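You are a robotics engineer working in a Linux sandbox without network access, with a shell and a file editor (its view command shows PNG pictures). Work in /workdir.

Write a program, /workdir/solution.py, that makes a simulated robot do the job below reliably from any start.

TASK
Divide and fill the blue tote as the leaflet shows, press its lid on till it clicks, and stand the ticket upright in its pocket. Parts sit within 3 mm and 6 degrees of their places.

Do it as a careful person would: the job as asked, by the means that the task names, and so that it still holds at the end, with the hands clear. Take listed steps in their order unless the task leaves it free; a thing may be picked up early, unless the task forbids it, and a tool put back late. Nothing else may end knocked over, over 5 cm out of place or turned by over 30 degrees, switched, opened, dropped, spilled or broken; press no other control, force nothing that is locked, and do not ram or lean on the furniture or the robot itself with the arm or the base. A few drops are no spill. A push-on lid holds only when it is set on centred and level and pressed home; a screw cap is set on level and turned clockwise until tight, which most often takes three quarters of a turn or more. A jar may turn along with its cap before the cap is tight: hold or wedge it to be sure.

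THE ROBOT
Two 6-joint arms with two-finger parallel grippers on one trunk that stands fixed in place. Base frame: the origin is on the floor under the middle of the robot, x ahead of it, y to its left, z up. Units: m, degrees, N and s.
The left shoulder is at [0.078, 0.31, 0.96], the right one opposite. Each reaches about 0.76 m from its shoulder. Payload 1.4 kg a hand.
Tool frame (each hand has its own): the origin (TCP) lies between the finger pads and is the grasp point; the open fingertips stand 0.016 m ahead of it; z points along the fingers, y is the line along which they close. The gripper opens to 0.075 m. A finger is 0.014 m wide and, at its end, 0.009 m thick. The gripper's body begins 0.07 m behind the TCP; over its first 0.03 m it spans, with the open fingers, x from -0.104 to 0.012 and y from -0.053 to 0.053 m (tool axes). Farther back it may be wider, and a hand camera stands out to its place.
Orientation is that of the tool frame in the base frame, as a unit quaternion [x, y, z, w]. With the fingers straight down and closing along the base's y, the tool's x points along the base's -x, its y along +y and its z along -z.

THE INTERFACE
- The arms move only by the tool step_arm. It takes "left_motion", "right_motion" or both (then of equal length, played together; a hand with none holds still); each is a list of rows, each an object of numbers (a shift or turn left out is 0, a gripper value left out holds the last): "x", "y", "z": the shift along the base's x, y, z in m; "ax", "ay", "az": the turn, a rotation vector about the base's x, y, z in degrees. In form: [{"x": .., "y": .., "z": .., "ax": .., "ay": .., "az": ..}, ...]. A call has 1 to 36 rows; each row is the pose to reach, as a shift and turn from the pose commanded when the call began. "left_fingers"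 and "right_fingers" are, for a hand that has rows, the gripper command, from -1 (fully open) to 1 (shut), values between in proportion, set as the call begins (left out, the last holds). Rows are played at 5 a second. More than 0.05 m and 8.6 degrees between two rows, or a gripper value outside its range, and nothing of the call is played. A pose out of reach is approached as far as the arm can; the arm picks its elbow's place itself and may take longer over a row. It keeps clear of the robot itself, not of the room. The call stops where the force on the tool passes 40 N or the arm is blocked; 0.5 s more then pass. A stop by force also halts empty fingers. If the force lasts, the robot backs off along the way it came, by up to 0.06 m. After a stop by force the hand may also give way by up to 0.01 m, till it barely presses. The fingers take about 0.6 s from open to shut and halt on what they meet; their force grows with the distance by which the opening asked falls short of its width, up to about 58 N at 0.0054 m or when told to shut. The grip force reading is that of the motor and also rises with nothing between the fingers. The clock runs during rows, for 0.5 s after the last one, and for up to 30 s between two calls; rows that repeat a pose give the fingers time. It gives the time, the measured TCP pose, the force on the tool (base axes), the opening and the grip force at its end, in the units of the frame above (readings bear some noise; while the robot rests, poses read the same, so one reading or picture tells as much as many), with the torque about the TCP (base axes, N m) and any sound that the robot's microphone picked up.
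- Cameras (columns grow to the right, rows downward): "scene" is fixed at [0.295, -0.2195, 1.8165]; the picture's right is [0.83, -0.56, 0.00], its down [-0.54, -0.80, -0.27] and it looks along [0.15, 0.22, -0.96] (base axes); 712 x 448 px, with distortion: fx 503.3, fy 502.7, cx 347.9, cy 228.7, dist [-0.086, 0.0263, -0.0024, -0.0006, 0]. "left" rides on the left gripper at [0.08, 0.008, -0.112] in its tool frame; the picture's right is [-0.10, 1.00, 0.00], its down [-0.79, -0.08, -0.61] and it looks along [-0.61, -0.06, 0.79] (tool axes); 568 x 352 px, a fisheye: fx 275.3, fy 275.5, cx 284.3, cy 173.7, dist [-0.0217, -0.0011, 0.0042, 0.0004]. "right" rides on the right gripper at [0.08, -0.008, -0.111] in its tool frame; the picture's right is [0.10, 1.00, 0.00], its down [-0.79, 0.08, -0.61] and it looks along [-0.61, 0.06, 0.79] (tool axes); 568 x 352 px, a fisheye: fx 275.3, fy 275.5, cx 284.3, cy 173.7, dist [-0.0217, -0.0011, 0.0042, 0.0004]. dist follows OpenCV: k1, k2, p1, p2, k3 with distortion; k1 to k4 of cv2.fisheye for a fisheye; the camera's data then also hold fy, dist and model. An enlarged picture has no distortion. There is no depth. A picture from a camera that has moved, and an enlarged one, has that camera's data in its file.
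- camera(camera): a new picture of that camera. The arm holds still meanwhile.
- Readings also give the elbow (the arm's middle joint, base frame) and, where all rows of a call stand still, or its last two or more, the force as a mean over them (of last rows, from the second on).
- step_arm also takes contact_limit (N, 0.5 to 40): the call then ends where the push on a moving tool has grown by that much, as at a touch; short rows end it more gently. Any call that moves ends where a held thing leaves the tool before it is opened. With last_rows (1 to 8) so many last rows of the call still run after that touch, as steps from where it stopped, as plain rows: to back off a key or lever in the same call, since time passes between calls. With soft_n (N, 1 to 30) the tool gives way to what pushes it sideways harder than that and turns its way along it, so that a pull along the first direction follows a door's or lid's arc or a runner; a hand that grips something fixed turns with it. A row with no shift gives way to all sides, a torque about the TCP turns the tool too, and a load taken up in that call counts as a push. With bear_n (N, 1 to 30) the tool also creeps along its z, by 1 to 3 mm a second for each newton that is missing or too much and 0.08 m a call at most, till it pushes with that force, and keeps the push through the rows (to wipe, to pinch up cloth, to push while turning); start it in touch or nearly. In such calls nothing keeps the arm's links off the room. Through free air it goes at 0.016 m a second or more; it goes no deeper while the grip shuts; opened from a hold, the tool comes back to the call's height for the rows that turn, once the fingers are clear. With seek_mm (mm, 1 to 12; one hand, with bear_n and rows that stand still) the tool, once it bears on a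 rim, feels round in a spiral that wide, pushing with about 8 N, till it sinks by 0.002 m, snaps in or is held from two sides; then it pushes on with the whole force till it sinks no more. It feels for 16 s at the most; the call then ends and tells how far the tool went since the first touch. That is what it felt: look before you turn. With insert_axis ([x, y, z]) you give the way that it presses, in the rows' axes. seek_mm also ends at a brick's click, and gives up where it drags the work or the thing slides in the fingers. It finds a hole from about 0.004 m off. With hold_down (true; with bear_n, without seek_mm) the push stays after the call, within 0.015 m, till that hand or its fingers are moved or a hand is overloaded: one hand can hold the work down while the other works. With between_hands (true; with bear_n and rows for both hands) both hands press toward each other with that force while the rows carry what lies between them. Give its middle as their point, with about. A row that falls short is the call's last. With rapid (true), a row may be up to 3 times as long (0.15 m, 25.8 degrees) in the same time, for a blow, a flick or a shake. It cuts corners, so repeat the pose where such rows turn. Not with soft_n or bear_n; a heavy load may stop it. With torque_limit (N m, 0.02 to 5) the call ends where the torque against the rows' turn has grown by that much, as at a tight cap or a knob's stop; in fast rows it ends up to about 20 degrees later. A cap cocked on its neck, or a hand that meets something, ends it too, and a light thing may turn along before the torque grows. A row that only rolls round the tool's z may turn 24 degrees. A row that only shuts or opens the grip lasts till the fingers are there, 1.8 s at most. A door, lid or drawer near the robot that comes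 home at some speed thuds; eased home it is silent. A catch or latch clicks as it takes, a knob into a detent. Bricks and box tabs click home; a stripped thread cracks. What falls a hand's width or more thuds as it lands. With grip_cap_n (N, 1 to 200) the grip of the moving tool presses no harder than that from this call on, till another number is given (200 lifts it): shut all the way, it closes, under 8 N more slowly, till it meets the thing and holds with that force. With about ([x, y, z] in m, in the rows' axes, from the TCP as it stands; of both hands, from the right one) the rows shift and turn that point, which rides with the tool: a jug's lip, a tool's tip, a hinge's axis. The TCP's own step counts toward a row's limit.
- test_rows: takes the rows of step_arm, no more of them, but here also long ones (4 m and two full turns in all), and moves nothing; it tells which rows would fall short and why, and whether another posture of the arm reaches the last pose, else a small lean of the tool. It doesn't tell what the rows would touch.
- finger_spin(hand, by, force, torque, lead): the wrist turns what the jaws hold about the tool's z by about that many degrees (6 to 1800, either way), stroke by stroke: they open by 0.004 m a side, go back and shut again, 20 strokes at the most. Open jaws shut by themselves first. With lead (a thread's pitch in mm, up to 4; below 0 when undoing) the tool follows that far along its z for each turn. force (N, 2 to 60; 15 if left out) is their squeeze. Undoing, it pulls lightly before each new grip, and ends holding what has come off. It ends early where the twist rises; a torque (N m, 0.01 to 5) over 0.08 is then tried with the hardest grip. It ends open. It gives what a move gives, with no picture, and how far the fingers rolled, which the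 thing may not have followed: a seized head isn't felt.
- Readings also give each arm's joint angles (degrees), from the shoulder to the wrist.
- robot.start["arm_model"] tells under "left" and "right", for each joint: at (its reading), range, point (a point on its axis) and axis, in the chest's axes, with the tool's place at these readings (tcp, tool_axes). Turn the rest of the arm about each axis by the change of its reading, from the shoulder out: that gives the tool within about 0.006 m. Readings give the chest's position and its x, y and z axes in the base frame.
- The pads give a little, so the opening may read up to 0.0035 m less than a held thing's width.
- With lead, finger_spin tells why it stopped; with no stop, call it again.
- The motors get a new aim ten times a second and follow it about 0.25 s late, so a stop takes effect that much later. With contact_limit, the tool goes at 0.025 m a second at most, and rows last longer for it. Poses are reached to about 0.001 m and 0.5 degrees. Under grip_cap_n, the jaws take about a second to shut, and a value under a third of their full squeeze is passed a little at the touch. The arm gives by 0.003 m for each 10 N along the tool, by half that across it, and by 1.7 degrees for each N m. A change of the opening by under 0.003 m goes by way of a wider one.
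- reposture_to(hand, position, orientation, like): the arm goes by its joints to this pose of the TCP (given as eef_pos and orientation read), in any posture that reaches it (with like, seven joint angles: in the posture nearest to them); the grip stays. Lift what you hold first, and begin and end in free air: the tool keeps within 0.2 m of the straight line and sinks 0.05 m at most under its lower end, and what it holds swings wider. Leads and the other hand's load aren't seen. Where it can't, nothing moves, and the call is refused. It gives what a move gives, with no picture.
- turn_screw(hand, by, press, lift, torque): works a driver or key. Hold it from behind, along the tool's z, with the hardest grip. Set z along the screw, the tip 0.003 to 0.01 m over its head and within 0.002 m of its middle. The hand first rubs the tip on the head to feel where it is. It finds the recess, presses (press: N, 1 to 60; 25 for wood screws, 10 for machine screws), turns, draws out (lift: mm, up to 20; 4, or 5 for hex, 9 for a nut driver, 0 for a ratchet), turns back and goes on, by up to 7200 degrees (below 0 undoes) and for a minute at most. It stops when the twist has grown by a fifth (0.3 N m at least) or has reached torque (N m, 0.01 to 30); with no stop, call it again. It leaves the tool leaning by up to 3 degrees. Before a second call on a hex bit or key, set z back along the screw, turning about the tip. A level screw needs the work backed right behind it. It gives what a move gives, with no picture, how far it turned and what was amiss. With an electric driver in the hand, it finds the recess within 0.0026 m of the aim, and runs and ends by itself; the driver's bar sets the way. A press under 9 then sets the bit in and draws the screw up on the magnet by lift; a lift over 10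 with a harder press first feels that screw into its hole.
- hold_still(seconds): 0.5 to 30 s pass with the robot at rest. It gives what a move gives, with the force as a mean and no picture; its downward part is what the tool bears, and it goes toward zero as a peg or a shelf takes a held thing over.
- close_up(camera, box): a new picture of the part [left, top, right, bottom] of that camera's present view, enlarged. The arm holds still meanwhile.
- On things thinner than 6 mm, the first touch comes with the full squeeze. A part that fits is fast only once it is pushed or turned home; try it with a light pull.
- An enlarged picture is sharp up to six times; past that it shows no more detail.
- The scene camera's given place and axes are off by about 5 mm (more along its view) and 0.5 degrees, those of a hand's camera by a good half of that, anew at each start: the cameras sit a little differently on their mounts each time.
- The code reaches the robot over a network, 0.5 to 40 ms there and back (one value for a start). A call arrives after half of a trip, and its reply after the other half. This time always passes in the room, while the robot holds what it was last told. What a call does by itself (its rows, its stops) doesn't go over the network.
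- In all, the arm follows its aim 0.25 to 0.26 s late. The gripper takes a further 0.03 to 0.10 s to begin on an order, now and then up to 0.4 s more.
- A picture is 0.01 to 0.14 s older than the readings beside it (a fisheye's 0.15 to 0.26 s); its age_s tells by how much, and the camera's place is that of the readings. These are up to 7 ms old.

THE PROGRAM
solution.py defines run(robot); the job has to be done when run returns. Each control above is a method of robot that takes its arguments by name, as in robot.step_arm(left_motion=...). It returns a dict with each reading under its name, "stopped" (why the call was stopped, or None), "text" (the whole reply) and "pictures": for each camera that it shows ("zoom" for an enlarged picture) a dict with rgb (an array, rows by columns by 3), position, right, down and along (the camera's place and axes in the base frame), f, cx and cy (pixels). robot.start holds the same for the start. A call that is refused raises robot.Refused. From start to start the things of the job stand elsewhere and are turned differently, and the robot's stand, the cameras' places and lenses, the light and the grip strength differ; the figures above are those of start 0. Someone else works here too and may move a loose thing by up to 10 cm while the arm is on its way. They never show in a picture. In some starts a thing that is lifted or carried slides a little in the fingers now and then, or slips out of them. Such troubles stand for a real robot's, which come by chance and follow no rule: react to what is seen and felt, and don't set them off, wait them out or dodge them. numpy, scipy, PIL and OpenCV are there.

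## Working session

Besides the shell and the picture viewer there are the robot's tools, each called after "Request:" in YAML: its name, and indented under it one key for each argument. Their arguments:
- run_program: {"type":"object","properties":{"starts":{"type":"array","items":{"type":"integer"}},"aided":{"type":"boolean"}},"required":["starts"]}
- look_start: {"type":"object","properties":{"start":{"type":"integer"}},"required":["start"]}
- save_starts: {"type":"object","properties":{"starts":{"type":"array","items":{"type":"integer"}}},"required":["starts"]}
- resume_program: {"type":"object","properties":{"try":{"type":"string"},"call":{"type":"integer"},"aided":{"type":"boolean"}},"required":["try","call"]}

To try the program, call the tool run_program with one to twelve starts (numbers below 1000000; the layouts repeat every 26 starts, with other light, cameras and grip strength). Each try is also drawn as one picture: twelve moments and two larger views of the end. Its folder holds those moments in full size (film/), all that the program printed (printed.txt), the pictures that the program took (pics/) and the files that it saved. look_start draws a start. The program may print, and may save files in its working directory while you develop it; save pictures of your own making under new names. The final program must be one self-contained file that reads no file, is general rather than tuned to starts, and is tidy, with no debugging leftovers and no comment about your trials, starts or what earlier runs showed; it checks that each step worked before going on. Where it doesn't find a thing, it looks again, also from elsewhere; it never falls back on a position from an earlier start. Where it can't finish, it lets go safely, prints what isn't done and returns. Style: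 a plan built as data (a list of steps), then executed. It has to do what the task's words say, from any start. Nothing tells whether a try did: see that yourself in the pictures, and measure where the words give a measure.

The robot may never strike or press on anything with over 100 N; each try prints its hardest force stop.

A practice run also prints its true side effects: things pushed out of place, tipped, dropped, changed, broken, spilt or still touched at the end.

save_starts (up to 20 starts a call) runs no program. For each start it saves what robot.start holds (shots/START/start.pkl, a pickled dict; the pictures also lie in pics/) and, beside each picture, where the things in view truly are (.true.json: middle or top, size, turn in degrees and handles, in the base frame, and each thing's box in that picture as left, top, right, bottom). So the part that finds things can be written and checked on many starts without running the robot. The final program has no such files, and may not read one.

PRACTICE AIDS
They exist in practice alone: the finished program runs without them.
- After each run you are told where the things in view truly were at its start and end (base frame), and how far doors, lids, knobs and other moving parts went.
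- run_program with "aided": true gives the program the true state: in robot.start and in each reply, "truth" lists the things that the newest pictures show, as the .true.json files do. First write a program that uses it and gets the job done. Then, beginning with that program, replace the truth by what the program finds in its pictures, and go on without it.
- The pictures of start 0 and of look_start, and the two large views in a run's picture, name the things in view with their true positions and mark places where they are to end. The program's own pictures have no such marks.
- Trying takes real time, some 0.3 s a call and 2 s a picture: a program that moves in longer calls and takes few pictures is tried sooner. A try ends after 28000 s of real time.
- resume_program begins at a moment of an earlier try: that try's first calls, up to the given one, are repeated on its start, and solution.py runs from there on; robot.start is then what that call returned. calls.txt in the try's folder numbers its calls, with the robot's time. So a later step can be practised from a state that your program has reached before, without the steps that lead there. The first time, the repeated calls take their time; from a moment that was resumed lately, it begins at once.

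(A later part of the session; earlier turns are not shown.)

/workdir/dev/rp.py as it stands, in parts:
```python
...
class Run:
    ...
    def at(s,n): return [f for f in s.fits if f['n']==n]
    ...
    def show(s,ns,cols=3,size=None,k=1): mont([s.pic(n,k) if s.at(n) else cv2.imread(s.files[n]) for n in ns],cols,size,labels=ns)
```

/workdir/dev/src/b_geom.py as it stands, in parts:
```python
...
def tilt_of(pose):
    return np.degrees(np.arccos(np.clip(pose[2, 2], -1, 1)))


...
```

```bash
cd /workdir/dev && cat src/j_job.py src/k_run.py devtail.py
```

```text
# ---------------------------------------------------------------- the steps of the job

BIASES = 0, -0.6, 0.6, -1.2, 1.2, 0
RIB_TOP, EASY = 41.0, 11.5
LID_PLACE = shift(z=38)
TICKET_PLACE = shift(0, -64, FLOOR)


def cornered(end, x, z, lean=8):
    """The ticket at its pocket, with the lower corner at that end down at `x` and `z`."""
    return standing(end * x, -66.5, z, -1.3 * end) @ turn("x", lean) @ turn("y", 4.5 * end) @ shift(-32 * end)


class Packer(Worker):
    """Each step does its part of the job and checks it, or raises Trouble."""

    def choose_berth(self):
        """Settle how the tote is to stand, on its spot or just beside it, so that the hands can put everything in."""
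        arm, home = self.left, self.tote.position
        ticket = next(part for part in self.things if part.shape is TICKET)
        racks = [self.rack.pose] + self.drawn_racks()[-2:]
        moves = [(0, 0), (arm.radial(home), -25), (bearing(home), 30)]
        rim = [place(turn("z", angle), [88, 0, 25]) for angle in range(0, 360, 10)]

        def berth(move, yaw):
            return standing(*place(standing(*home, move[0]), [move[1], 0, 0]), arm.radial(home) + yaw)

        @functools.cache
        def cost(move, yaw):
            pose = berth(move, yaw)
            return 20 / np.clip(clearance(place(pose, rim), self.others(self.tote)), 2, 15) + np.minimum([
                min(self.short_cost(rack, pose) + (rack is not racks[0]) for rack in racks),
                best_grip([arm], ticket, pose @ cornered(self.far_end(pose), 28, 20), [(CLOSED, pose)], RESERVE).cost,
                best_grip(self.arms, Thing(LID, pose @ LID_PLACE), pose @ LID_PLACE, []).cost / 2], 15).sum()

        def bother(move, yaw):
            return abs(move[1]) / 40 + abs(wrap(arm.radial(home) + yaw - bearing(self.tote.pose[:, 0]))) / 180 + abs(wrap(2 * yaw)) / 100

        least = np.inf
        for move, yaw in sorted(itertools.product(moves, [side + yaw for side in (0, 180) for yaw in range(-20, 21, 5)]), key=lambda way: bother(*way)):
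            if bother(move, yaw) + EASY < least:
                total = bother(move, yaw) + max(cost(move, yaw - 5), cost(move, yaw + 5), EASY)
                least, self.berth = (total, berth(move, yaw)) if total < least else (least, self.berth)

    def face_tote(self):
        note("YAW", bearing(self.tote.pose[:, 0]), bearing(self.berth[:, 0]))
        for _ in range(5):
            angle = wrap(bearing(self.berth[:, 0]) - bearing(self.tote.pose[:, 0]))
            if abs(angle) < 6 and apart(self.tote.pose, self.berth) < 15:
                return
            self.turn_tote(self.left, angle)
        raise Trouble("the tote doesn't turn")

    def ready_lid(self):
        """Bring the lid nearer now if the filled tote would stand in the hand's way."""
        later = [(FILLED, self.tote.pose)] + [(shape, pose) for shape, pose in self.others(self.lid) if shape not in TUBES]
        if best_grip(self.arms, self.lid, self.tote.pose @ LID_PLACE, later, 1.5 * RESERVE).cost == np.inf:
            self.relay(self.lid, self.tote.pose @ LID_PLACE, later)

    def turn_tote(self, arm, angle):
        """Take the tote by its wall to its berth, and turn it as far towards the angle as the wrist goes."""
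        tote = self.tote

        def sweep(hold):
            poses = [standing(*self.berth[:2, 3], tote.position[2], bearing(tote.pose[:, 0]) + part) @ hold.pose
                     for part in np.linspace(0, angle, int(abs(angle) / 6) + 2)]
            return list(itertools.takewhile(lambda pose: effort(arm, pose, hold.opening, [], 12) < np.inf, poses))

        hold = max(holds(TOTE), key=lambda hold: len(sweep(hold)) - effort(arm, tote.pose @ hold.pose, hold.opening, self.others(tote)))
        self.fetch(Grip(0, arm, tote, hold, np.eye(4), np.eye(4)))
        poses = sweep(hold)
        arm.lift(20)
        arm.move(shift(z=24) @ poses[0], step=15)
        arm.play([arm.joints(shift(z=24) @ pose) for pose in poses])
        arm.move(shift(z=-3) @ poses[-1], step=9, rest=2)
        self.release(14)
        if not self.refit(self.view(arm, corners(tote)), tote, ROUGH):
            self.find(arm, tote)

    def inspect(self, arm, thing, goal, spread):
        """Look at a thing that was put into the tote; return its offset from its goal."""
        view = self.view(arm, corners(self.tote))
        thing.put(self.tote.pose @ goal, self.tote)
        seen = self.refit(view, self.tote, NEAR), self.refit(view, thing, spread)
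        note("PLACED", thing.name, seen, place(inverse(self.tote.pose), thing.position), self.offset(thing, goal))
        return self.offset(thing, goal)

    def slot_divider(self, shape, goal):
        arm, thing, goal = self.take(shape, goal)
        for bias in BIASES:
            if self.slide_in(goal @ shift(z=RIB_TOP - FLOOR), bias, (24, 11)) < -1.5:
                height = self.lower(goal, [(0, 0, z) for z in (23, 17, 11, 5, -1, -3)])
                if height < 9:
                    break
            arm.lift(54 - self.offset(thing, goal)[2])
        else:
            raise Trouble(f"the {thing.name} doesn't go into its slots")
        if height > 1:
            self.lower(goal, [(0, 0, -4 - height)])
        self.release(8, self.tote)
        self.inspect(arm, thing, goal, (0.7, 0.7, 4, 2, 3, 0.5))
        thing.put(self.tote.pose @ goal, self.tote)
        thing.in_place = True

    def stand_tube(self, shape, goal):
        arm, thing, goal = self.take(shape, goal)
        for _ in range(4):
            self.line_up(goal @ shift(0.5), (76, 50), 1.2)
            if self.lower_tube(thing, goal):
                break
            arm.lift(62 - self.offset(thing, goal)[2])
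        else:
            raise Trouble(f"the {thing.name} doesn't go into its cell")
        self.release(9, self.tote)
        along, across = goal[:2, :2] @ (self.inspect(arm, thing, goal, (3, 3, 0.5, 0.3, 0.3, 0.01))[:2] + [0.7, 0])
        off = np.hypot(along, min(abs(across), 2))
        thing.tries += 1
        if shape is not SLEEVE and off > 2.2 + 0.2 * thing.tries:
            raise Trouble(f"the {thing.name} stands {off:.1f} mm off its place")
        thing.put(self.tote.pose @ goal, self.tote)
        thing.in_place = True

    def lower_tube(self, tube, goal):
        """Lower a tube till it stands, or till the fingers are just above the dividers; tell whether it got so far."""
        least = TOTE.height + 1 - FLOOR - place(inverse(tube.local), hand_points(self.grip.hold.width))[:, 2].min()
        for z, offset in self.sink(goal, np.maximum((44, 39, 33, 27, 17, 9, 2, -1.5, -2, -3, -4), least), 1.4):
            if z < max(least + 0.1, 0) and offset[2] < max(least + 2, 1) or z < 20 and offset[2] > 33:
                break
        return offset[2] < max(least, 0) + 6

    def clicked(self):
        return any("snap" in arm.heard for arm in self.arms)

    def close_tote(self):
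        if not self.lid.in_place:
            self.set_lid()
        if not self.clicked():
            self.press_lid()
        if not self.clicked():
            self.lid.in_place = False
            raise Trouble("the lid didn't click")
        self.tote.shape = CLOSED
        self.things = [thing for thing in self.things if thing.base is not self.tote and thing is not self.lid]

    def set_lid(self):
        arm, lid, goal = self.take(LID, LID_PLACE)
        for _ in range(5):
            self.line_up(goal, (50, 35), 1.2)
            for z, offset in self.sink(goal, (30, 25, 20, 15, 11, 9, 6, 3, 0, -2, -3, -4)):
                if z == 15:
                    self.refit(self.view(arm, corners(self.tote)), self.tote, CLOSE)
                if z < 0 and offset[2] < 2.5 and np.hypot(*offset[:2]) < 2.5:
                    self.release(20)
                    lid.in_place = True
                    return
                if offset[2] > z + 12:
                    break
            arm.lift(45 - offset[2])
        raise Trouble("the lid doesn't go over the rim")

    def press_lid(self):
        """Press ever harder on the middle of the handle, with the fingers shut, till the lid snaps."""
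        def touching(arm, tilt, z=0):
            return shift(*place(self.lid.pose, [0, 0, 54 + z])) @ tip_at(0, 0, 0, arm.radial(self.lid.position), tilt)

        arm, tilt = min(itertools.product(self.arms, (10, 20, 30, 40)),
                        key=lambda way: effort(way[0], touching(*way), 0, [], 2 * RESERVE) + way[1] / 25)
        handle = functools.partial(touching, arm, tilt)
        self.call(arm)
        self.hover(arm, self.lid, handle, (40, 15), 1.5, width=0)
        arm.move(handle(), step=5, rest=2)
        for depth in range(30, 140, 12):
            clicked = self.clicked()
            arm.play([arm.pressing(handle(), depth)] * 3)
            note("press", depth, (arm.pose - handle())[:3, 3], arm.reply[arm.side + "_ft_force"])
            if clicked or arm.reply[arm.side + "_ft_force"][2] > 30:
                break
        arm.play([arm.joints(handle())] * 2)
        arm.lift(60)

    def far_end(self, tote):
        """1 if the pocket's +x end is the one farther from the left shoulder, else -1."""
        return np.sign(np.cos(np.radians(bearing(tote[:, 0]) - self.left.radial(tote[:, 3]))))

    def pocket_ticket(self):
        """The ticket is held by its edges and leans outward, so that the fingers pass the lid.

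        One corner goes in through the pocket's open front and follows its back to the end, till the other drops in.
        """
        end = self.far_end(self.tote.pose)
        arm, ticket, _ = self.take(TICKET, cornered(end, 28, 20))

        def bottom():
            return place(inverse(self.tote.pose) @ ticket.pose, [[32, 0, 0], [-32, 0, 0]])

        def aim(x, z, steeper=0):
            lean = np.degrees(np.arctan((6 - ticket.local[0, 3]) / 29)) + spare
            return cornered(end, x, z, np.clip(lean, 6, 12) - steeper) @ self.grip.end

        def lead(start, goal, swing):
            self.guide([aim(*point) for point in np.linspace(start, goal, 4)[1:]], -end * arm.sign * swing)
            note("go", goal, bottom().ravel(), untwist(inverse(self.tote.pose) @ ticket.pose @ inverse(self.grip.end))[3:], arm.reply[arm.side + "_ft_force"])

        for spare in 2, 4, 0.5, 3:
            self.hover(arm, self.tote, lambda z: self.tote.pose @ aim(22, 30 + z) @ inverse(ticket.local), (50, 0), 1.5, rise=55)
            note("go", untwist(ticket.local))
            lead((22, 30), (22, 17), 0)
            lead((22, 17), (22, 17), 1.7)
            for x in range(38, 54, 3):
                lead((x - 6, 15), (x, 15), 1.5)
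                if bottom()[:, 2].max() < 20.5:
                    break
            lead((35, 15, 0), (34, 8, 1.5), 1.0)
            seen = self.refit(self.view(arm, corners(self.tote)), self.tote, NEAR)
            note("go", seen, bottom().ravel())
            if bottom()[:, 2].max() < 18.5 and bottom()[:, 1].mean() > -66:
                break
            arm.lift(30)
        else:
            raise Trouble("the ticket doesn't go into the pocket")
        self.release(20, self.tote)
        ticket.in_place = True

    def check_ticket(self):
        """Look at the pocket's front to see whether the ticket stands in it and hides the blue wall."""
        ticket = next(thing for thing in self.things if thing.shape is TICKET)
        face = [[(x, 0, z) for x in range(-24, 25, 6) for z in (24, 30, 36)]]
        inward = np.sign(wrap(bearing(self.tote.pose[:, 1]) - self.left.radial(self.tote.position)))
        for swing, tilt in (60, 15), (45, 25), (75, 5):
            for view in self.circle(self.left, place(self.tote.pose, [0, -50, 20]), [(inward * swing, tilt, 270)], 100):
                ticket.put(self.tote.pose @ TICKET_PLACE, self.tote)
                seen = self.refit(view, self.tote, NEAR) and self.refit(view, ticket, (1, 1.5, 4, 5, 2, 1))
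                offset = self.offset(ticket, TICKET_PLACE)
                blue = likeness("blue", view.sample(view.rgb, view.project(place(ticket.pose, face))[0])).mean()
                note("PLACED", "ticket", seen, offset, blue)
                if seen and blue < 0.4 and offset[2] < 5.5 and np.abs(offset[3:]).max() < 6:
                    return
        raise Trouble("the ticket isn't seen upright in its pocket")


# ---------------------------------------------------------------- the plan and its execution

TRIES = 7
PLAN = [
    ("find the things on the table", Packer.survey),
    ("choose how the tote is to stand", Packer.choose_berth),
    ("turn the tote towards the left hand", Packer.face_tote),
    ("have the lid within reach", Packer.ready_lid),
    *[(f"slot in a {shape.name}", Packer.slot_divider, shape, goal) for shape in (LONG, SHORT) for goal in PLACES[shape]],
    *[(f"stand a {shape.name} in its cell", Packer.stand_tube, shape, goal) for shape in TUBES for goal in PLACES[shape]],
    ("press the lid on till it clicks", Packer.close_tote),
    ("stand the ticket in its pocket", Packer.pocket_ticket),
    ("see that the ticket stands upright", Packer.check_ticket),
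]


def attempt(robot, packer, words, action, *arguments):
    """Do a step, again after each trouble; tell whether it worked."""
    for count in range(TRIES):
        try:
            if count:
                packer.recover()
            action(packer, *arguments)
            return True
        except (Trouble, robot.Refused, ValueError, cv2.error) as trouble:
            note("trouble", trouble)
            print(f"Trouble while trying to {words}: {trouble}")
    return False


def run(robot):
    packer = Packer(robot)
    done = len(list(itertools.takewhile(lambda step: attempt(robot, packer, *step), PLAN)))
    clear = attempt(robot, packer, "take the hands away", Packer.withdraw)
    undone = list(dict.fromkeys(step[0] for step in PLAN[done:])) + ["take the hands away"] * (not clear)
    print("Not done: " + "; ".join(undone) if undone else "The tote is filled and shut, and the ticket stands in its pocket.")


# ---------------------------------------------------------------- development only
import pickle, time, traceback
np.set_printoptions(suppress=True, linewidth=200, precision=1)
SHAPES = {s.name: s for s in (TOTE, CLOSED, LID, RACK, LONG, SHORT, TICKET) + TUBES}
class Proxy:
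    def __init__(self, robot): self.robot, self.start, self.Refused, self.n, self.last, self.calls = robot, robot.start, robot.Refused, 0, robot.start, []
    def __getattr__(self, name):
        def call(**k):
            r = getattr(self.robot, name)(**k); self.n += 1
            if name != 'close_up':
                self.last = r; self.calls.append((self.n, {a: b for a, b in r.items() if a not in ('pictures', 'truth')}))
                tail = r['text'].split('\n')[0]
                if 'commanded pose now' in r['text'] and not r['stopped'] or r.get('heard') and 'snap' not in str(r['heard']):
                    print('  #%d' % self.n, r['stopped'], [l[:150] for l in r['text'].split('\n') if any(w in l for w in ('click', 'thud', 'heard', 'sound', 'short'))])
            else: self.truth = r.get('truth')
            return r
        return call
FITS = []
NOTES = open('notes.txt', 'w')
def note(*a):
    print('#%d' % PROXY.n, *a, file=NOTES, flush=True)
    if a[0] in LOUD: print('#%d' % PROXY.n, *a)
LOUD = ('LID', 'PRESS', 'TROUBLE')
_init, _fit = View.__init__, View.fit
def init(self, picture, arm, hands):
    _init(self, picture, arm, hands); self.n = PROXY.n; self.truth = PROXY.truth
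    self.rec = dict(n=self.n, side=arm.side, q=arm.q, f=self.focal, c=self.centre, hands=[(h.width, h.pose) for h in hands], truth=self.truth, offset=arm.offset, mount=arm.mount)
def fit(self, group, guess, spread, others=()):
    m = _fit(self, group, guess, spread, others)
    FITS.append(dict(view=self.rec, offset=self.arm.offset, mount=self.arm.mount, group=[(s.name, p) for s, p in group], guess=guess, spread=spread, others=[(s.name, p) for s, p in others], pose=m.pose, score=m.score, points=m.points, info=m.information, last=self.n == PROXY.n))
    return m
View.__init__, View.fit = init, fit
def save(w, extra=None):
    ix = lambda b: None if b is None else b.side if isinstance(b, Arm) else w.things.index(b)
    pickle.dump(dict(arms=[{k: v for k, v in a.__dict__.items() if k not in ('robot', 'reply', 'lens')} for a in w.arms], lens=[{k: v for k, v in a.lens.items() if k != 'rgb'} for a in w.arms],
                     things=[(t.name, t.local, ix(t.base)) for t in w.things], extra=extra, n=PROXY.n), open('state%03d.pkl' % PROXY.n, 'wb'))
def restore(cls, robot, path):
    d = pickle.load(open(path, 'rb')); w = cls.__new__(cls); w.arms = []
    for a, lens in zip(d['arms'], d['lens']):
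        arm = Arm.__new__(Arm); arm.__dict__.update(a); arm.robot, arm.lens, arm.reply = robot, lens, robot.start; w.arms.append(arm)
    w.left, w.right = w.arms; w.things = []
    for n, local, _ in d['things']: t = Thing(SHAPES[n], local); w.things.append(t)
    for t, (_, _, b) in zip(w.things, d['things']): t.base = None if b is None else getattr(w, b) if isinstance(b, str) else w.things[b]
    w.tote, w.lid, w.rack = [[t for t in w.things if t.shape is s][0] for s in (TOTE, LID, RACK)]; PROXY.n = d['n']
    return w, d['extra']
job = run
def run(robot):
    global PROXY
    PROXY = Proxy(robot); t0 = time.time()
    try: main(PROXY)
    except Exception: traceback.print_exc(limit=-3, file=__import__('sys').stdout)
    finally: pickle.dump((FITS, PROXY.calls), open('log.pkl', 'wb')); print('calls', PROXY.n, 'time', PROXY.last['time'])
```

Request:
run_program:
  starts: [105,106,109,128]
  aided: true

```text
start 105: the program ran to its end; ended at 793 s after 425 calls; force stops 0; side effects: none; picture: runs/034_start105/film.png
truly, at the start (base frame, m): blue tote middle [0.347, 0.189, 0.765], turned -6.0 degrees; long divider middle [0.355, 0.385, 0.765], turned -123.0 degrees; short divider middle [0.418, 0.344, 0.765], turned -123.0 degrees; long divider middle [0.387, 0.364, 0.765], turned -123.0 degrees; short divider middle [0.45, 0.323, 0.765], turned -123.0 degrees; blacked spacer tube middle [0.406, -0.161, 0.77], turned -32.0 degrees; blacked spacer tube middle [0.525, -0.192, 0.77], turned -96.0 degrees; blacked spacer tube middle [0.581, -0.136, 0.77], turned -21.0 degrees; grooved chrome ferrule middle [0.496, -0.128, 0.77], turned 3.0 degrees; grooved chrome ferrule middle [0.552, 0.047, 0.77], turned -94.0 degrees; grooved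 chrome ferrule middle [0.591, -0.056, 0.77], turned -174.0 degrees; anodised grip sleeve middle [0.512, -0.033, 0.77], turned -156.0 degrees; anodised grip sleeve middle [0.434, -0.234, 0.77], turned -174.0 degrees; anodised grip sleeve middle [0.509, 0.126, 0.77], turned 89.0 degrees; batch ticket middle [0.323, 0.406, 0.768], turned -123.0 degrees; tote lid middle [0.355, -0.038, 0.767], turned 96.0 degrees
truly, at the end (base frame, m): blue tote middle [0.349, 0.191, 0.765], turned -20.0 degrees; long divider middle [0.342, 0.173, 0.766], turned 160.0 degrees; short divider middle [0.33, 0.203, 0.766], turned 70.0 degrees; long divider middle [0.355, 0.208, 0.766], turned 160.0 degrees; short divider middle [0.371, 0.188, 0.766], turned 70.0 degrees; blacked spacer tube middle [0.296, 0.173, 0.777], turned 8.0 degrees; blacked spacer tube middle [0.337, 0.159, 0.777], turned -41.0 degrees; blacked spacer tube middle [0.375, 0.145, 0.777], turned 19.0 degrees; grooved chrome ferrule middle [0.348, 0.192, 0.777], turned 42.0 degrees; anodised grip sleeve middle [0.324, 0.242, 0.777], turned -147.0 degrees; anodised grip sleeve middle [0.401, 0.215, 0.777], turned -163.0 degrees; anodised grip sleeve middle [0.362, 0.228, 0.777], turned 145.0 degrees; batch ticket middle [0.328, 0.135, 0.769], turned 160.0 degrees; tote lid middle [0.35, 0.196, 0.808], turned 159.0 degrees; divider stand middle [0.385, 0.365, 0.749], turned -123.0 degrees; nail box middle [0.352, -0.595, 0.751], turned -82.0 degrees
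The tote is filled and shut, and the ticket stands in its pocket.
calls 425 time 792.8

start 106: the program ran to its end; ended at 501 s after 240 calls; force stops 0; side effects: none; picture: runs/034_start106/film.png
truly, at the start (base frame, m): blue tote middle [0.372, 0.063, 0.765], turned -3.0 degrees; long divider middle [0.355, 0.266, 0.765], turned -95.0 degrees; short divider middle [0.431, 0.258, 0.765], turned -95.0 degrees; long divider middle [0.393, 0.262, 0.765], turned -95.0 degrees; short divider middle [0.469, 0.255, 0.765], turned -95.0 degrees; blacked spacer tube middle [0.399, -0.188, 0.77], turned 169.0 degrees; blacked spacer tube middle [0.388, -0.099, 0.77], turned 46.0 degrees; blacked spacer tube middle [0.333, -0.132, 0.77], turned 115.0 degrees; grooved chrome ferrule middle [0.405, -0.358, 0.77], turned 140.0 degrees; grooved chrome ferrule middle [0.342, -0.367, 0.77], turned 125.0 degrees; grooved chrome ferrule middle [0.299, -0.285, 0.77], turned 142.0 degrees; anodised grip sleeve middle [0.457, -0.172, 0.77], turned 98.0 degrees; anodised grip sleeve middle [0.32, -0.211, 0.77], turned 78.0 degrees; anodised grip sleeve middle [0.61, -0.228, 0.77], turned 177.0 degrees; batch ticket middle [0.318, 0.269, 0.768], turned -95.0 degrees; tote lid middle [0.543, 0.039, 0.767], turned -178.0 degrees
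truly, at the end (base frame, m): blue tote middle [0.373, 0.063, 0.765], turned -36.0 degrees; long divider middle [0.362, 0.048, 0.766], turned 144.0 degrees; short divider middle [0.359, 0.08, 0.766], turned 54.0 degrees; long divider middle [0.384, 0.078, 0.766], turned 144.0 degrees; short divider middle [0.394, 0.055, 0.766], turned 54.0 degrees; blacked spacer tube middle [0.399, -0.188, 0.77], turned 169.0 degrees; blacked spacer tube middle [0.388, -0.099, 0.77], turned 46.0 degrees; blacked spacer tube middle [0.333, -0.132, 0.77], turned 115.0 degrees; grooved chrome ferrule middle [0.405, -0.358, 0.77], turned 140.0 degrees; grooved chrome ferrule middle [0.342, -0.367, 0.77], turned 125.0 degrees; grooved chrome ferrule middle [0.299, -0.285, 0.77], turned 142.0 degrees; anodised grip sleeve middle [0.398, 0.096, 0.777], turned 134.0 degrees; anodised grip sleeve middle [0.362, 0.12, 0.777], turned 101.0 degrees; anodised grip sleeve middle [0.613, -0.309, 0.758], turned -177.0 degrees; batch ticket middle [0.316, 0.269, 0.768], turned -95.0 degrees; tote lid middle [0.543, 0.039, 0.767], turned -178.0 degrees
Trouble while trying to stand a red sleeve in its cell: the right arm stopped: stopped in row 9 (right hand): the held thing left the tool; the commanded pose is now the measured one
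#194 DROP red sleeve [ 588.4 -243.5  816.1] [ 358.6 -108.5   75.3]
#196 FOUND red sleeve [ 601.3 -355.6  758. ] [  12.9 -112.1   18. ] 90 [(0.66, 167)]
Trouble while trying to stand a red sleeve in its cell: the left arm stopped: stopped in row 9 (left hand): the held thing left the tool; the commanded pose is now the measured one
#206 DROP red sleeve [ 308.  -218.1  824.7] [ 120.2 -258.4   82.5]
#208 FOUND red sleeve [ 305.5 -218.7  740. ] [-2.5 -0.7  0. ] 0 [(0.76, 166)]
#214 FOUND red sleeve [ 364.5 -172.2  740. ] [57.3 44.2 -0.4] 0 [(0.74, 151)]
Trouble while trying to stand a red sleeve in its cell: the red sleeve wasn't where it had been
Trouble while trying to stand a red sleeve in its cell: the red sleeve is out of reach
Trouble while trying to stand a red sleeve in its cell: the red sleeve is out of reach
Trouble while trying to stand a red sleeve in its cell: the red sleeve is out of reach
Trouble while trying to stand a red sleeve in its cell: the red sleeve is out of reach
Trouble while trying to stand a red sleeve in its cell: the red sleeve is out of reach
Trouble while trying to stand a red sleeve in its cell: the red sleeve is out of reach
Trouble while trying to stand a red sleeve in its cell: the red sleeve is out of reach
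Not done: stand a red sleeve in its cell; stand a chrome ferrule in its cell; stand a black tube in its cell; press the lid on till it clicks; stand the ticket in its pocket; see that the ticket stands upright
calls 240 time 500.8

start 109: the program ran to its end; ended at 945 s after 512 calls; force stops 0; side effects: none; picture: runs/034_start109/film.png
truly, at the start (base frame, m): blue tote middle [0.427, 0.14, 0.765], turned -90.0 degrees; long divider middle [0.419, 0.392, 0.765], turned -103.0 degrees; short divider middle [0.494, 0.375, 0.765], turned -103.0 degrees; long divider middle [0.457, 0.383, 0.765], turned -103.0 degrees; short divider middle [0.531, 0.366, 0.765], turned -103.0 degrees; blacked spacer tube middle [0.465, -0.029, 0.77], turned -138.0 degrees; blacked spacer tube middle [0.321, 0.177, 0.77], turned -14.0 degrees; blacked spacer tube middle [0.596, -0.11, 0.77], turned 9.0 degrees; grooved chrome ferrule middle [0.397, -0.027, 0.77], turned -66.0 degrees; grooved chrome ferrule middle [0.568, -0.005, 0.77], turned 139.0 degrees; grooved chrome ferrule middle [0.478, -0.107, 0.77], turned 40.0 degrees; anodised grip sleeve middle [0.517, -0.199, 0.77], turned -158.0 degrees; anodised grip sleeve middle [0.341, 0.264, 0.77], turned -28.0 degrees; anodised grip sleeve middle [0.41, -0.129, 0.77], turned 166.0 degrees; batch ticket middle [0.383, 0.401, 0.768], turned -103.0 degrees; tote lid middle [0.593, 0.116, 0.767], turned -102.0 degrees
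truly, at the end (base frame, m): blue tote middle [0.427, 0.138, 0.765], turned -22.0 degrees; long divider middle [0.434, 0.155, 0.766], turned 158.0 degrees; short divider middle [0.409, 0.151, 0.766], turned 68.0 degrees; long divider middle [0.42, 0.12, 0.766], turned 158.0 degrees; short divider middle [0.449, 0.135, 0.766], turned 68.0 degrees; blacked spacer tube middle [0.412, 0.107, 0.777], turned -99.0 degrees; blacked spacer tube middle [0.374, 0.122, 0.777], turned -21.0 degrees; blacked spacer tube middle [0.453, 0.091, 0.777], turned 63.0 degrees; grooved chrome ferrule middle [0.428, 0.139, 0.777], turned -115.0 degrees; grooved chrome ferrule middle [0.386, 0.154, 0.777], turned 80.0 degrees; anodised grip sleeve middle [0.484, 0.159, 0.777], turned -134.0 degrees; anodised grip sleeve middle [0.403, 0.189, 0.777], turned -34.0 degrees; anodised grip sleeve middle [0.44, 0.174, 0.777], turned -96.0 degrees; batch ticket middle [0.406, 0.083, 0.769], turned 158.0 degrees; tote lid middle [0.429, 0.143, 0.808], turned 158.0 degrees; divider stand middle [0.454, 0.384, 0.749], turned -103.0 degrees
Trouble while trying to stand a chrome ferrule in its cell: the chrome ferrule stands 2.8 mm off its place
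Trouble while trying to stand a black tube in its cell: the black tube stands 3.3 mm off its place
The tote is filled and shut, and the ticket stands in its pocket.
calls 512 time 945.0

start 128: the program ran to its end; ended at 603 s after 293 calls; force stops 0; side effects: none; picture: runs/034_start128/film.png
truly, at the start (base frame, m): blue tote middle [0.391, 0.194, 0.765], turned 19.0 degrees; long divider middle [0.459, 0.407, 0.765], turned -74.0 degrees; short divider middle [0.532, 0.427, 0.765], turned -74.0 degrees; long divider middle [0.495, 0.417, 0.765], turned -74.0 degrees; short divider middle [0.568, 0.438, 0.765], turned -74.0 degrees; blacked spacer tube middle [0.446, -0.127, 0.77], turned 136.0 degrees; blacked spacer tube middle [0.403, -0.028, 0.77], turned 156.0 degrees; blacked spacer tube middle [0.309, 0.036, 0.77], turned 146.0 degrees; grooved chrome ferrule middle [0.456, 0.039, 0.77], turned -96.0 degrees; grooved chrome ferrule middle [0.325, -0.152, 0.77], turned 12.0 degrees; grooved chrome ferrule middle [0.46, -0.206, 0.77], turned 78.0 degrees; anodised grip sleeve middle [0.561, -0.059, 0.77], turned -9.0 degrees; anodised grip sleeve middle [0.521, 0.058, 0.77], turned -41.0 degrees; anodised grip sleeve middle [0.377, 0.043, 0.77], turned -150.0 degrees; batch ticket middle [0.422, 0.396, 0.768], turned -74.0 degrees; tote lid middle [0.56, 0.196, 0.767], turned -87.0 degrees
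truly, at the end (base frame, m): blue tote middle [0.389, 0.195, 0.765], turned -15.0 degrees; long divider middle [0.394, 0.212, 0.766], turned -15.0 degrees; short divider middle [0.37, 0.205, 0.766], turned 75.0 degrees; long divider middle [0.385, 0.177, 0.766], turned 165.0 degrees; short divider middle [0.412, 0.194, 0.766], turned 75.0 degrees; blacked spacer tube middle [0.446, -0.127, 0.77], turned 136.0 degrees; blacked spacer tube middle [0.403, -0.028, 0.77], turned 156.0 degrees; blacked spacer tube middle [0.309, 0.036, 0.77], turned 146.0 degrees; grooved chrome ferrule middle [0.388, 0.195, 0.777], turned -142.0 degrees; grooved chrome ferrule middle [0.347, 0.206, 0.777], turned -32.0 degrees; grooved chrome ferrule middle [0.458, -0.259, 0.77], turned 79.0 degrees; anodised grip sleeve middle [0.443, 0.223, 0.777], turned 4.0 degrees; anodised grip sleeve middle [0.357, 0.244, 0.777], turned -27.0 degrees; anodised grip sleeve middle [0.397, 0.233, 0.777], turned -60.0 degrees; batch ticket middle [0.388, 0.404, 0.768], turned -89.0 degrees; tote lid middle [0.56, 0.196, 0.767], turned -87.0 degrees
#33 FEW ['tote', 'lid', 'rack', 'short divider', 'short divider', 'long divider', 'long divider', 'ticket', 'red sleeve', 'red sleeve', 'red sleeve', 'black tube', 'black tube', 'chrome ferrule', 'chrome ferrule', 'black tube']
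#47 FEW ['tote', 'lid', 'rack', 'short divider', 'short divider', 'long divider', 'long divider', 'ticket', 'red sleeve', 'red sleeve', 'red sleeve', 'black tube', 'chrome ferrule', 'black tube', 'chrome ferrule', 'black tube']
#81 DRAW 5 [inf inf inf inf 7.6 5.7 5.4 4.9 4.9]
#86 DRAW [ 0.8 -5.8 -0.7 -1.3 -0.1 -0.3]
#292 FOUND chrome ferrule [ 661.9 -300.1  755. ] [184.4 -93.9  15.6] 90 [(0.66, 165), (0.75, 168)]
Trouble while trying to stand a chrome ferrule in its cell: the chrome ferrule wasn't where it had been
Trouble while trying to stand a chrome ferrule in its cell: the chrome ferrule is out of reach
Trouble while trying to stand a chrome ferrule in its cell: the chrome ferrule is out of reach
Trouble while trying to stand a chrome ferrule in its cell: the chrome ferrule is out of reach
Trouble while trying to stand a chrome ferrule in its cell: the chrome ferrule is out of reach
Trouble while trying to stand a chrome ferrule in its cell: the chrome ferrule is out of reach
Trouble while trying to stand a chrome ferrule in its cell: the chrome ferrule is out of reach
Not done: stand a chrome ferrule in its cell; stand a black tube in its cell; press the lid on till it clicks; stand the ticket in its pocket; see that the ticket stands upright
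calls 293 time 603.0
```

```bash
cd /workdir/dev && cat rp.py | head -70; tail -22 ../runs/034_start128/notes.txt | cut -c1-220; ls ../runs/034_start128/pics | tail -8
```

```text
from dv import *
SH={s.name:s for s in (TOTE,CLOSED,LID,RACK,LONG,SHORT,TICKET)+TUBES}
NM={'tote':'blue tote','lid':'tote lid','long divider':'long divider','short divider':'short divider','ticket':'batch ticket','red sleeve':'anodised grip sleeve','chrome ferrule':'grooved chrome ferrule','black tube':'blacked spacer tube'}
class H:
    def __init__(s,w,p): s.width,s.pose=w,p
class Run:
    def __init__(s,name):
        s.dir=(glob.glob('/workdir/runs/%s'%name) or sorted(glob.glob('/workdir/runs/%s*'%name)))[-1]; s.fits,c=pickle.load(open(s.dir+'/log.pkl','rb')); s.calls=dict(c)
        zs=[int(l.split()[0]) for l in open(s.dir+'/calls.txt') if l.split()[-1]=='close_up']; s.files=dict(zip(zs,sorted(glob.glob(s.dir+'/pics/*zoom.png'),key=lambda p:int(p.split('/')[-1].split('_')[0]))))
        for f in s.fits: f['n']=f['view']['n']; f['G']=[(SH[n],p) for n,p in f['group']]; f['O']=[(SH[n],p) for n,p in f['others']]; f['name']=f['group'][0][0] if len(f['group'])==1 else 'rack'
    def view(s,f):
        r=f['view']; a=RecArm(r['side'],f['mount']); a.offset=f['offset']; a.q=r['q']
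        raw=cv2.imread(s.files[r['n']])[...,::-1]
        off,a.offset,a.mount=a.offset,r['offset'],r['mount']
        v=View(dict(rgb=raw,f=r['f'],cx=r['c'][0],cy=r['c'][1]),a,[H(*h) for h in r['hands']]); v.raw=raw; a.offset,a.mount=off,f['mount']; return v
    def at(s,n): return [f for f in s.fits if f['n']==n]
    def pic(s,n,k=1,last=9):
        F=s.at(n)[-last:]; v=s.view(F[0]); im=overlay(v,[],k)
        for j,f in enumerate(F):
            for u in v.contour(f['G'],f['pose'],f['O'])[0]: cv2.circle(im,tuple(np.round(((u+.5)*k-.5)*8).astype(int)),6,[(0,255,0),(0,255,255),(0,0,255)][j%3],-1,cv2.LINE_AA,3)
        return im
    def table(s,a=0,b=9999):
        for f in s.fits:
            if a<=f['n']<=b and f['last']: print(f['n'],f['view']['side'][0],f['name'],'%.2f'%f['score'],f['points'],np.round(untwist(inverse(f['guess'])@f['pose']),1))
    def truth(s,n,name): return [(np.round(np.array(t['centre'])*1e3).astype(int).tolist(),t['yaw']) for t in s.at(n)[0]['view']['truth'] or [] if t['name']==NM[name]]
    def show(s,ns,cols=3,size=None,k=1): mont([s.pic(n,k) if s.at(n) else cv2.imread(s.files[n]) for n in ns],cols,size,labels=ns)
#275 hover tote [-0.2  0.2 -0.7  0.5  0.2  0.1]
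#276 lower 44.0 [ 0.3 -0.4 43.3  0.3  0.2  0.1] [0.5, 0.6, -0.2]
#277 lower 39.275051172514125 [ 0.8 -0.2 38.3  0.3  0.2  0. ] [-0.1, 0.8, 0.4]
#278 lower 33.57240666060379 [ 0.7  1.3 33.6  0.5  0.2  0. ] [0.3, 0.7, 0.0]
#279 lower 27.333076744413212 [ 1.2  1.3 26.8  0.5  0.2 -0. ] [0.7, 0.4, 0.7]
#280 lower 17.41982503139734 [ 1.2  0.1 16.3  0.4  0.2  0.1] [0.5, 0.6, -0.5]
#281 lower 9.715211192204288 [1.1 0.7 7.9 0.4 0.2 0.1] [0.0, 1.2, 0.8]
#282 lower 5.636160424764268 [ 1.7 -0.7  3.8  0.4  0.2  0.1] [-1.8, 1.1, 0.9]
#285 PLACED chrome ferrule (True, True) [-44.3  -4.4   4.1] [-1.1 -1.3  0.1  0.1 -0.  -0. ]
#285 TAKE chrome ferrule right 40 3.9
#287 miss [-0.   0.3 -1.1  0.4  0.1 -0.2] [ 0.   4.2  3.9 -8.1  0.   0. ]
#288 hover chrome ferrule [-2.9 -0.8 -2.9  0.1  0.1 -0.2]
#289 miss [-0.   0.2 -0.4 -0.1  0.2  0.1] [ 0.   5.2  2.9 -8.   0.   0. ]
#291 miss [ 0.  -1.   2.3 -1.6  0.1 -0.1] [ 0.   2.3  3.2 -3.3  0.   0. ]
#292 FOUND chrome ferrule [ 661.9 -300.1  755. ] [184.4 -93.9  15.6] 90 [(0.66, 165), (0.75, 168)]
#292 trouble the chrome ferrule wasn't where it had been
#292 trouble the chrome ferrule is out of reach
#292 trouble the chrome ferrule is out of reach
#292 trouble the chrome ferrule is out of reach
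#292 trouble the chrome ferrule is out of reach
#292 trouble the chrome ferrule is out of reach
#292 trouble the chrome ferrule is out of reach
321_zoom.json
321_zoom.png
324_zoom.json
324_zoom.png
326_zoom.json
326_zoom.png
328_zoom.json
328_zoom.png
```

View /workdir/runs/034_start128/film.png

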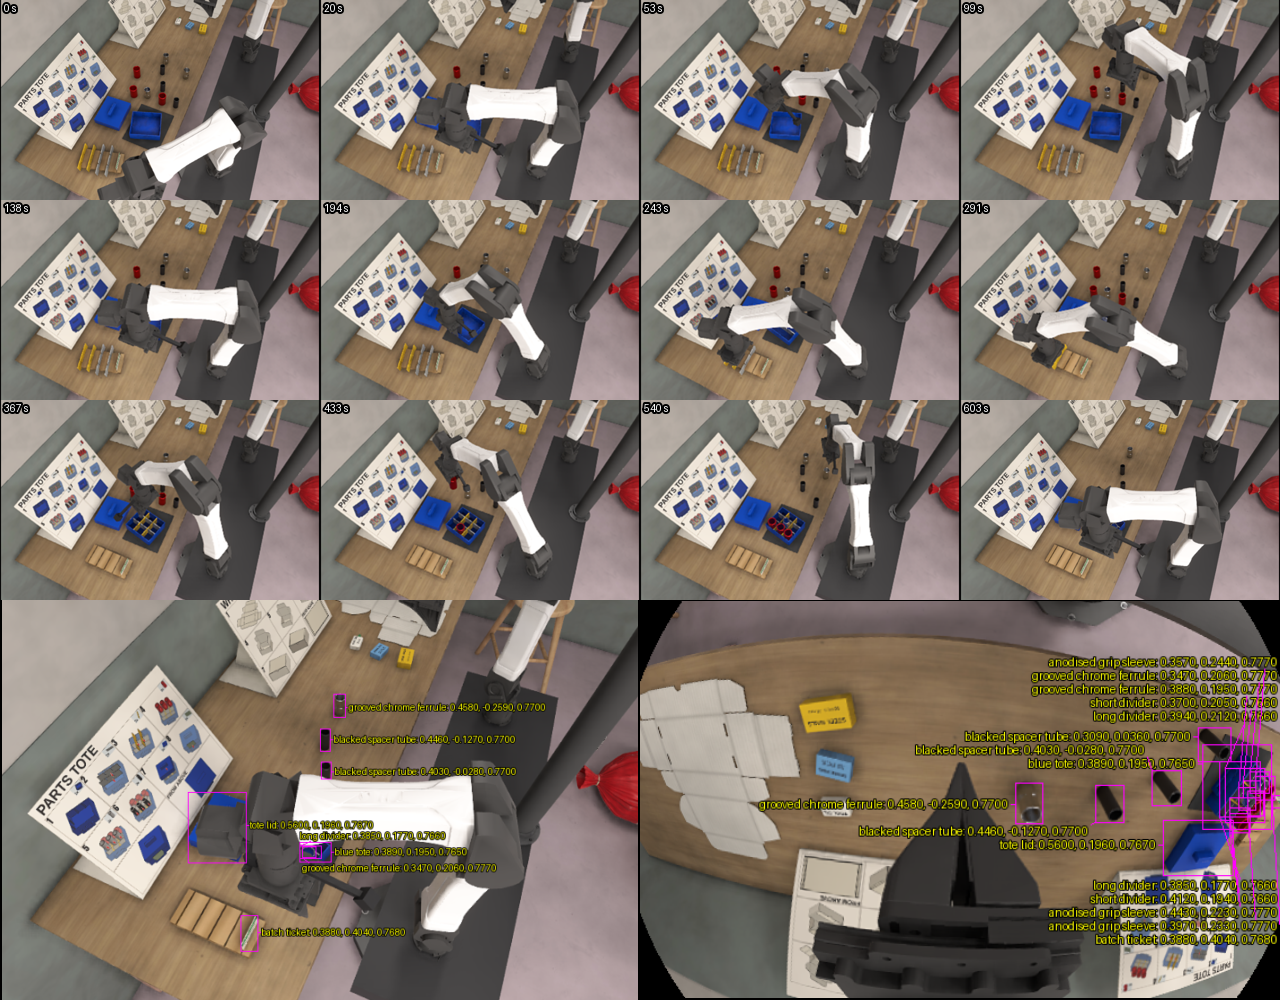

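```bash
cd /workdir/dev && cat > t40.py <<'E'
from rp import *
r=Run('034_start128')
for n in (288,290,292):
    for f in r.at(n): print(n,f['name'],'topp' if tilt_of(f['G'][0][1])>45 else '','%.2f'%f['score'],f['points'],np.round(f['pose'][:3,3]))
r.show([288,290,292],2)
E
python3 t40.py; cat mont.py | head -20
```

```text
288 chrome ferrule  0.62 159 [ 478. -206.  739.]
290 chrome ferrule  0.12 166 [ 481. -205.  746.]
292 chrome ferrule  0.66 165 [ 470. -259.  738.]
292 chrome ferrule  0.30 166 [417. -33. 740.]
292 chrome ferrule  0.23 166 [ 443. -148.  741.]
292 chrome ferrule  0.30 166 [ 460. -129.  742.]
292 chrome ferrule  0.19 167 [406. -71. 740.]
292 chrome ferrule topp 0.29 143 [420. -15. 740.]
292 chrome ferrule topp 0.75 168 [ 662. -270.  740.]
292 chrome ferrule topp 0.28 167 [ 658. -368.  739.]
292 chrome ferrule topp 0.18 167 [ 667. -332.  738.]
292 chrome ferrule topp 0.23 167 [ 659. -310.  742.]
292 chrome ferrule topp 0.12 138 [423. -39. 743.]
292 chrome ferrule topp 0.22 167 [ 624. -264.  785.]
292 chrome ferrule topp 0.32 167 [ 608. -273.  785.]
292 chrome ferrule topp 0.28 168 [ 616. -290.  784.]
292 chrome ferrule topp 0.36 167 [ 635. -351.  786.]
292 chrome ferrule topp 0.13 133 [403. -14. 785.]
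292 chrome ferrule topp 0.31 168 [ 616. -325.  784.]
import sys,cv2,numpy as np
def mont(ims,cols=3,size=None,out='/tmp/m.png',labels=None):
    h=max(i.shape[0] for i in ims); w=max(i.shape[1] for i in ims)
    o=[]
    for k,i in enumerate(ims):
        c=np.zeros((h,w,3),np.uint8); c[:i.shape[0],:i.shape[1]]=i
        if size: c=cv2.resize(c,None,fx=size/w,fy=size/w,interpolation=cv2.INTER_AREA if size<w else cv2.INTER_CUBIC)
        if labels: cv2.putText(c,str(labels[k]),(4,16),0,0.55,(0,255,255),1)
        o.append(c)
    while len(o)%cols: o.append(o[0]*0)
    cv2.imwrite(out,np.vstack([np.hstack(o[i:i+cols]) for i in range(0,len(o),cols)]))
if __name__=='__main__':
    f=sys.argv[3:]
    mont([cv2.imread(x) for x in f],int(sys.argv[1]),int(sys.argv[2]) or None,labels=[x.split('/')[-1] for x in f])
```

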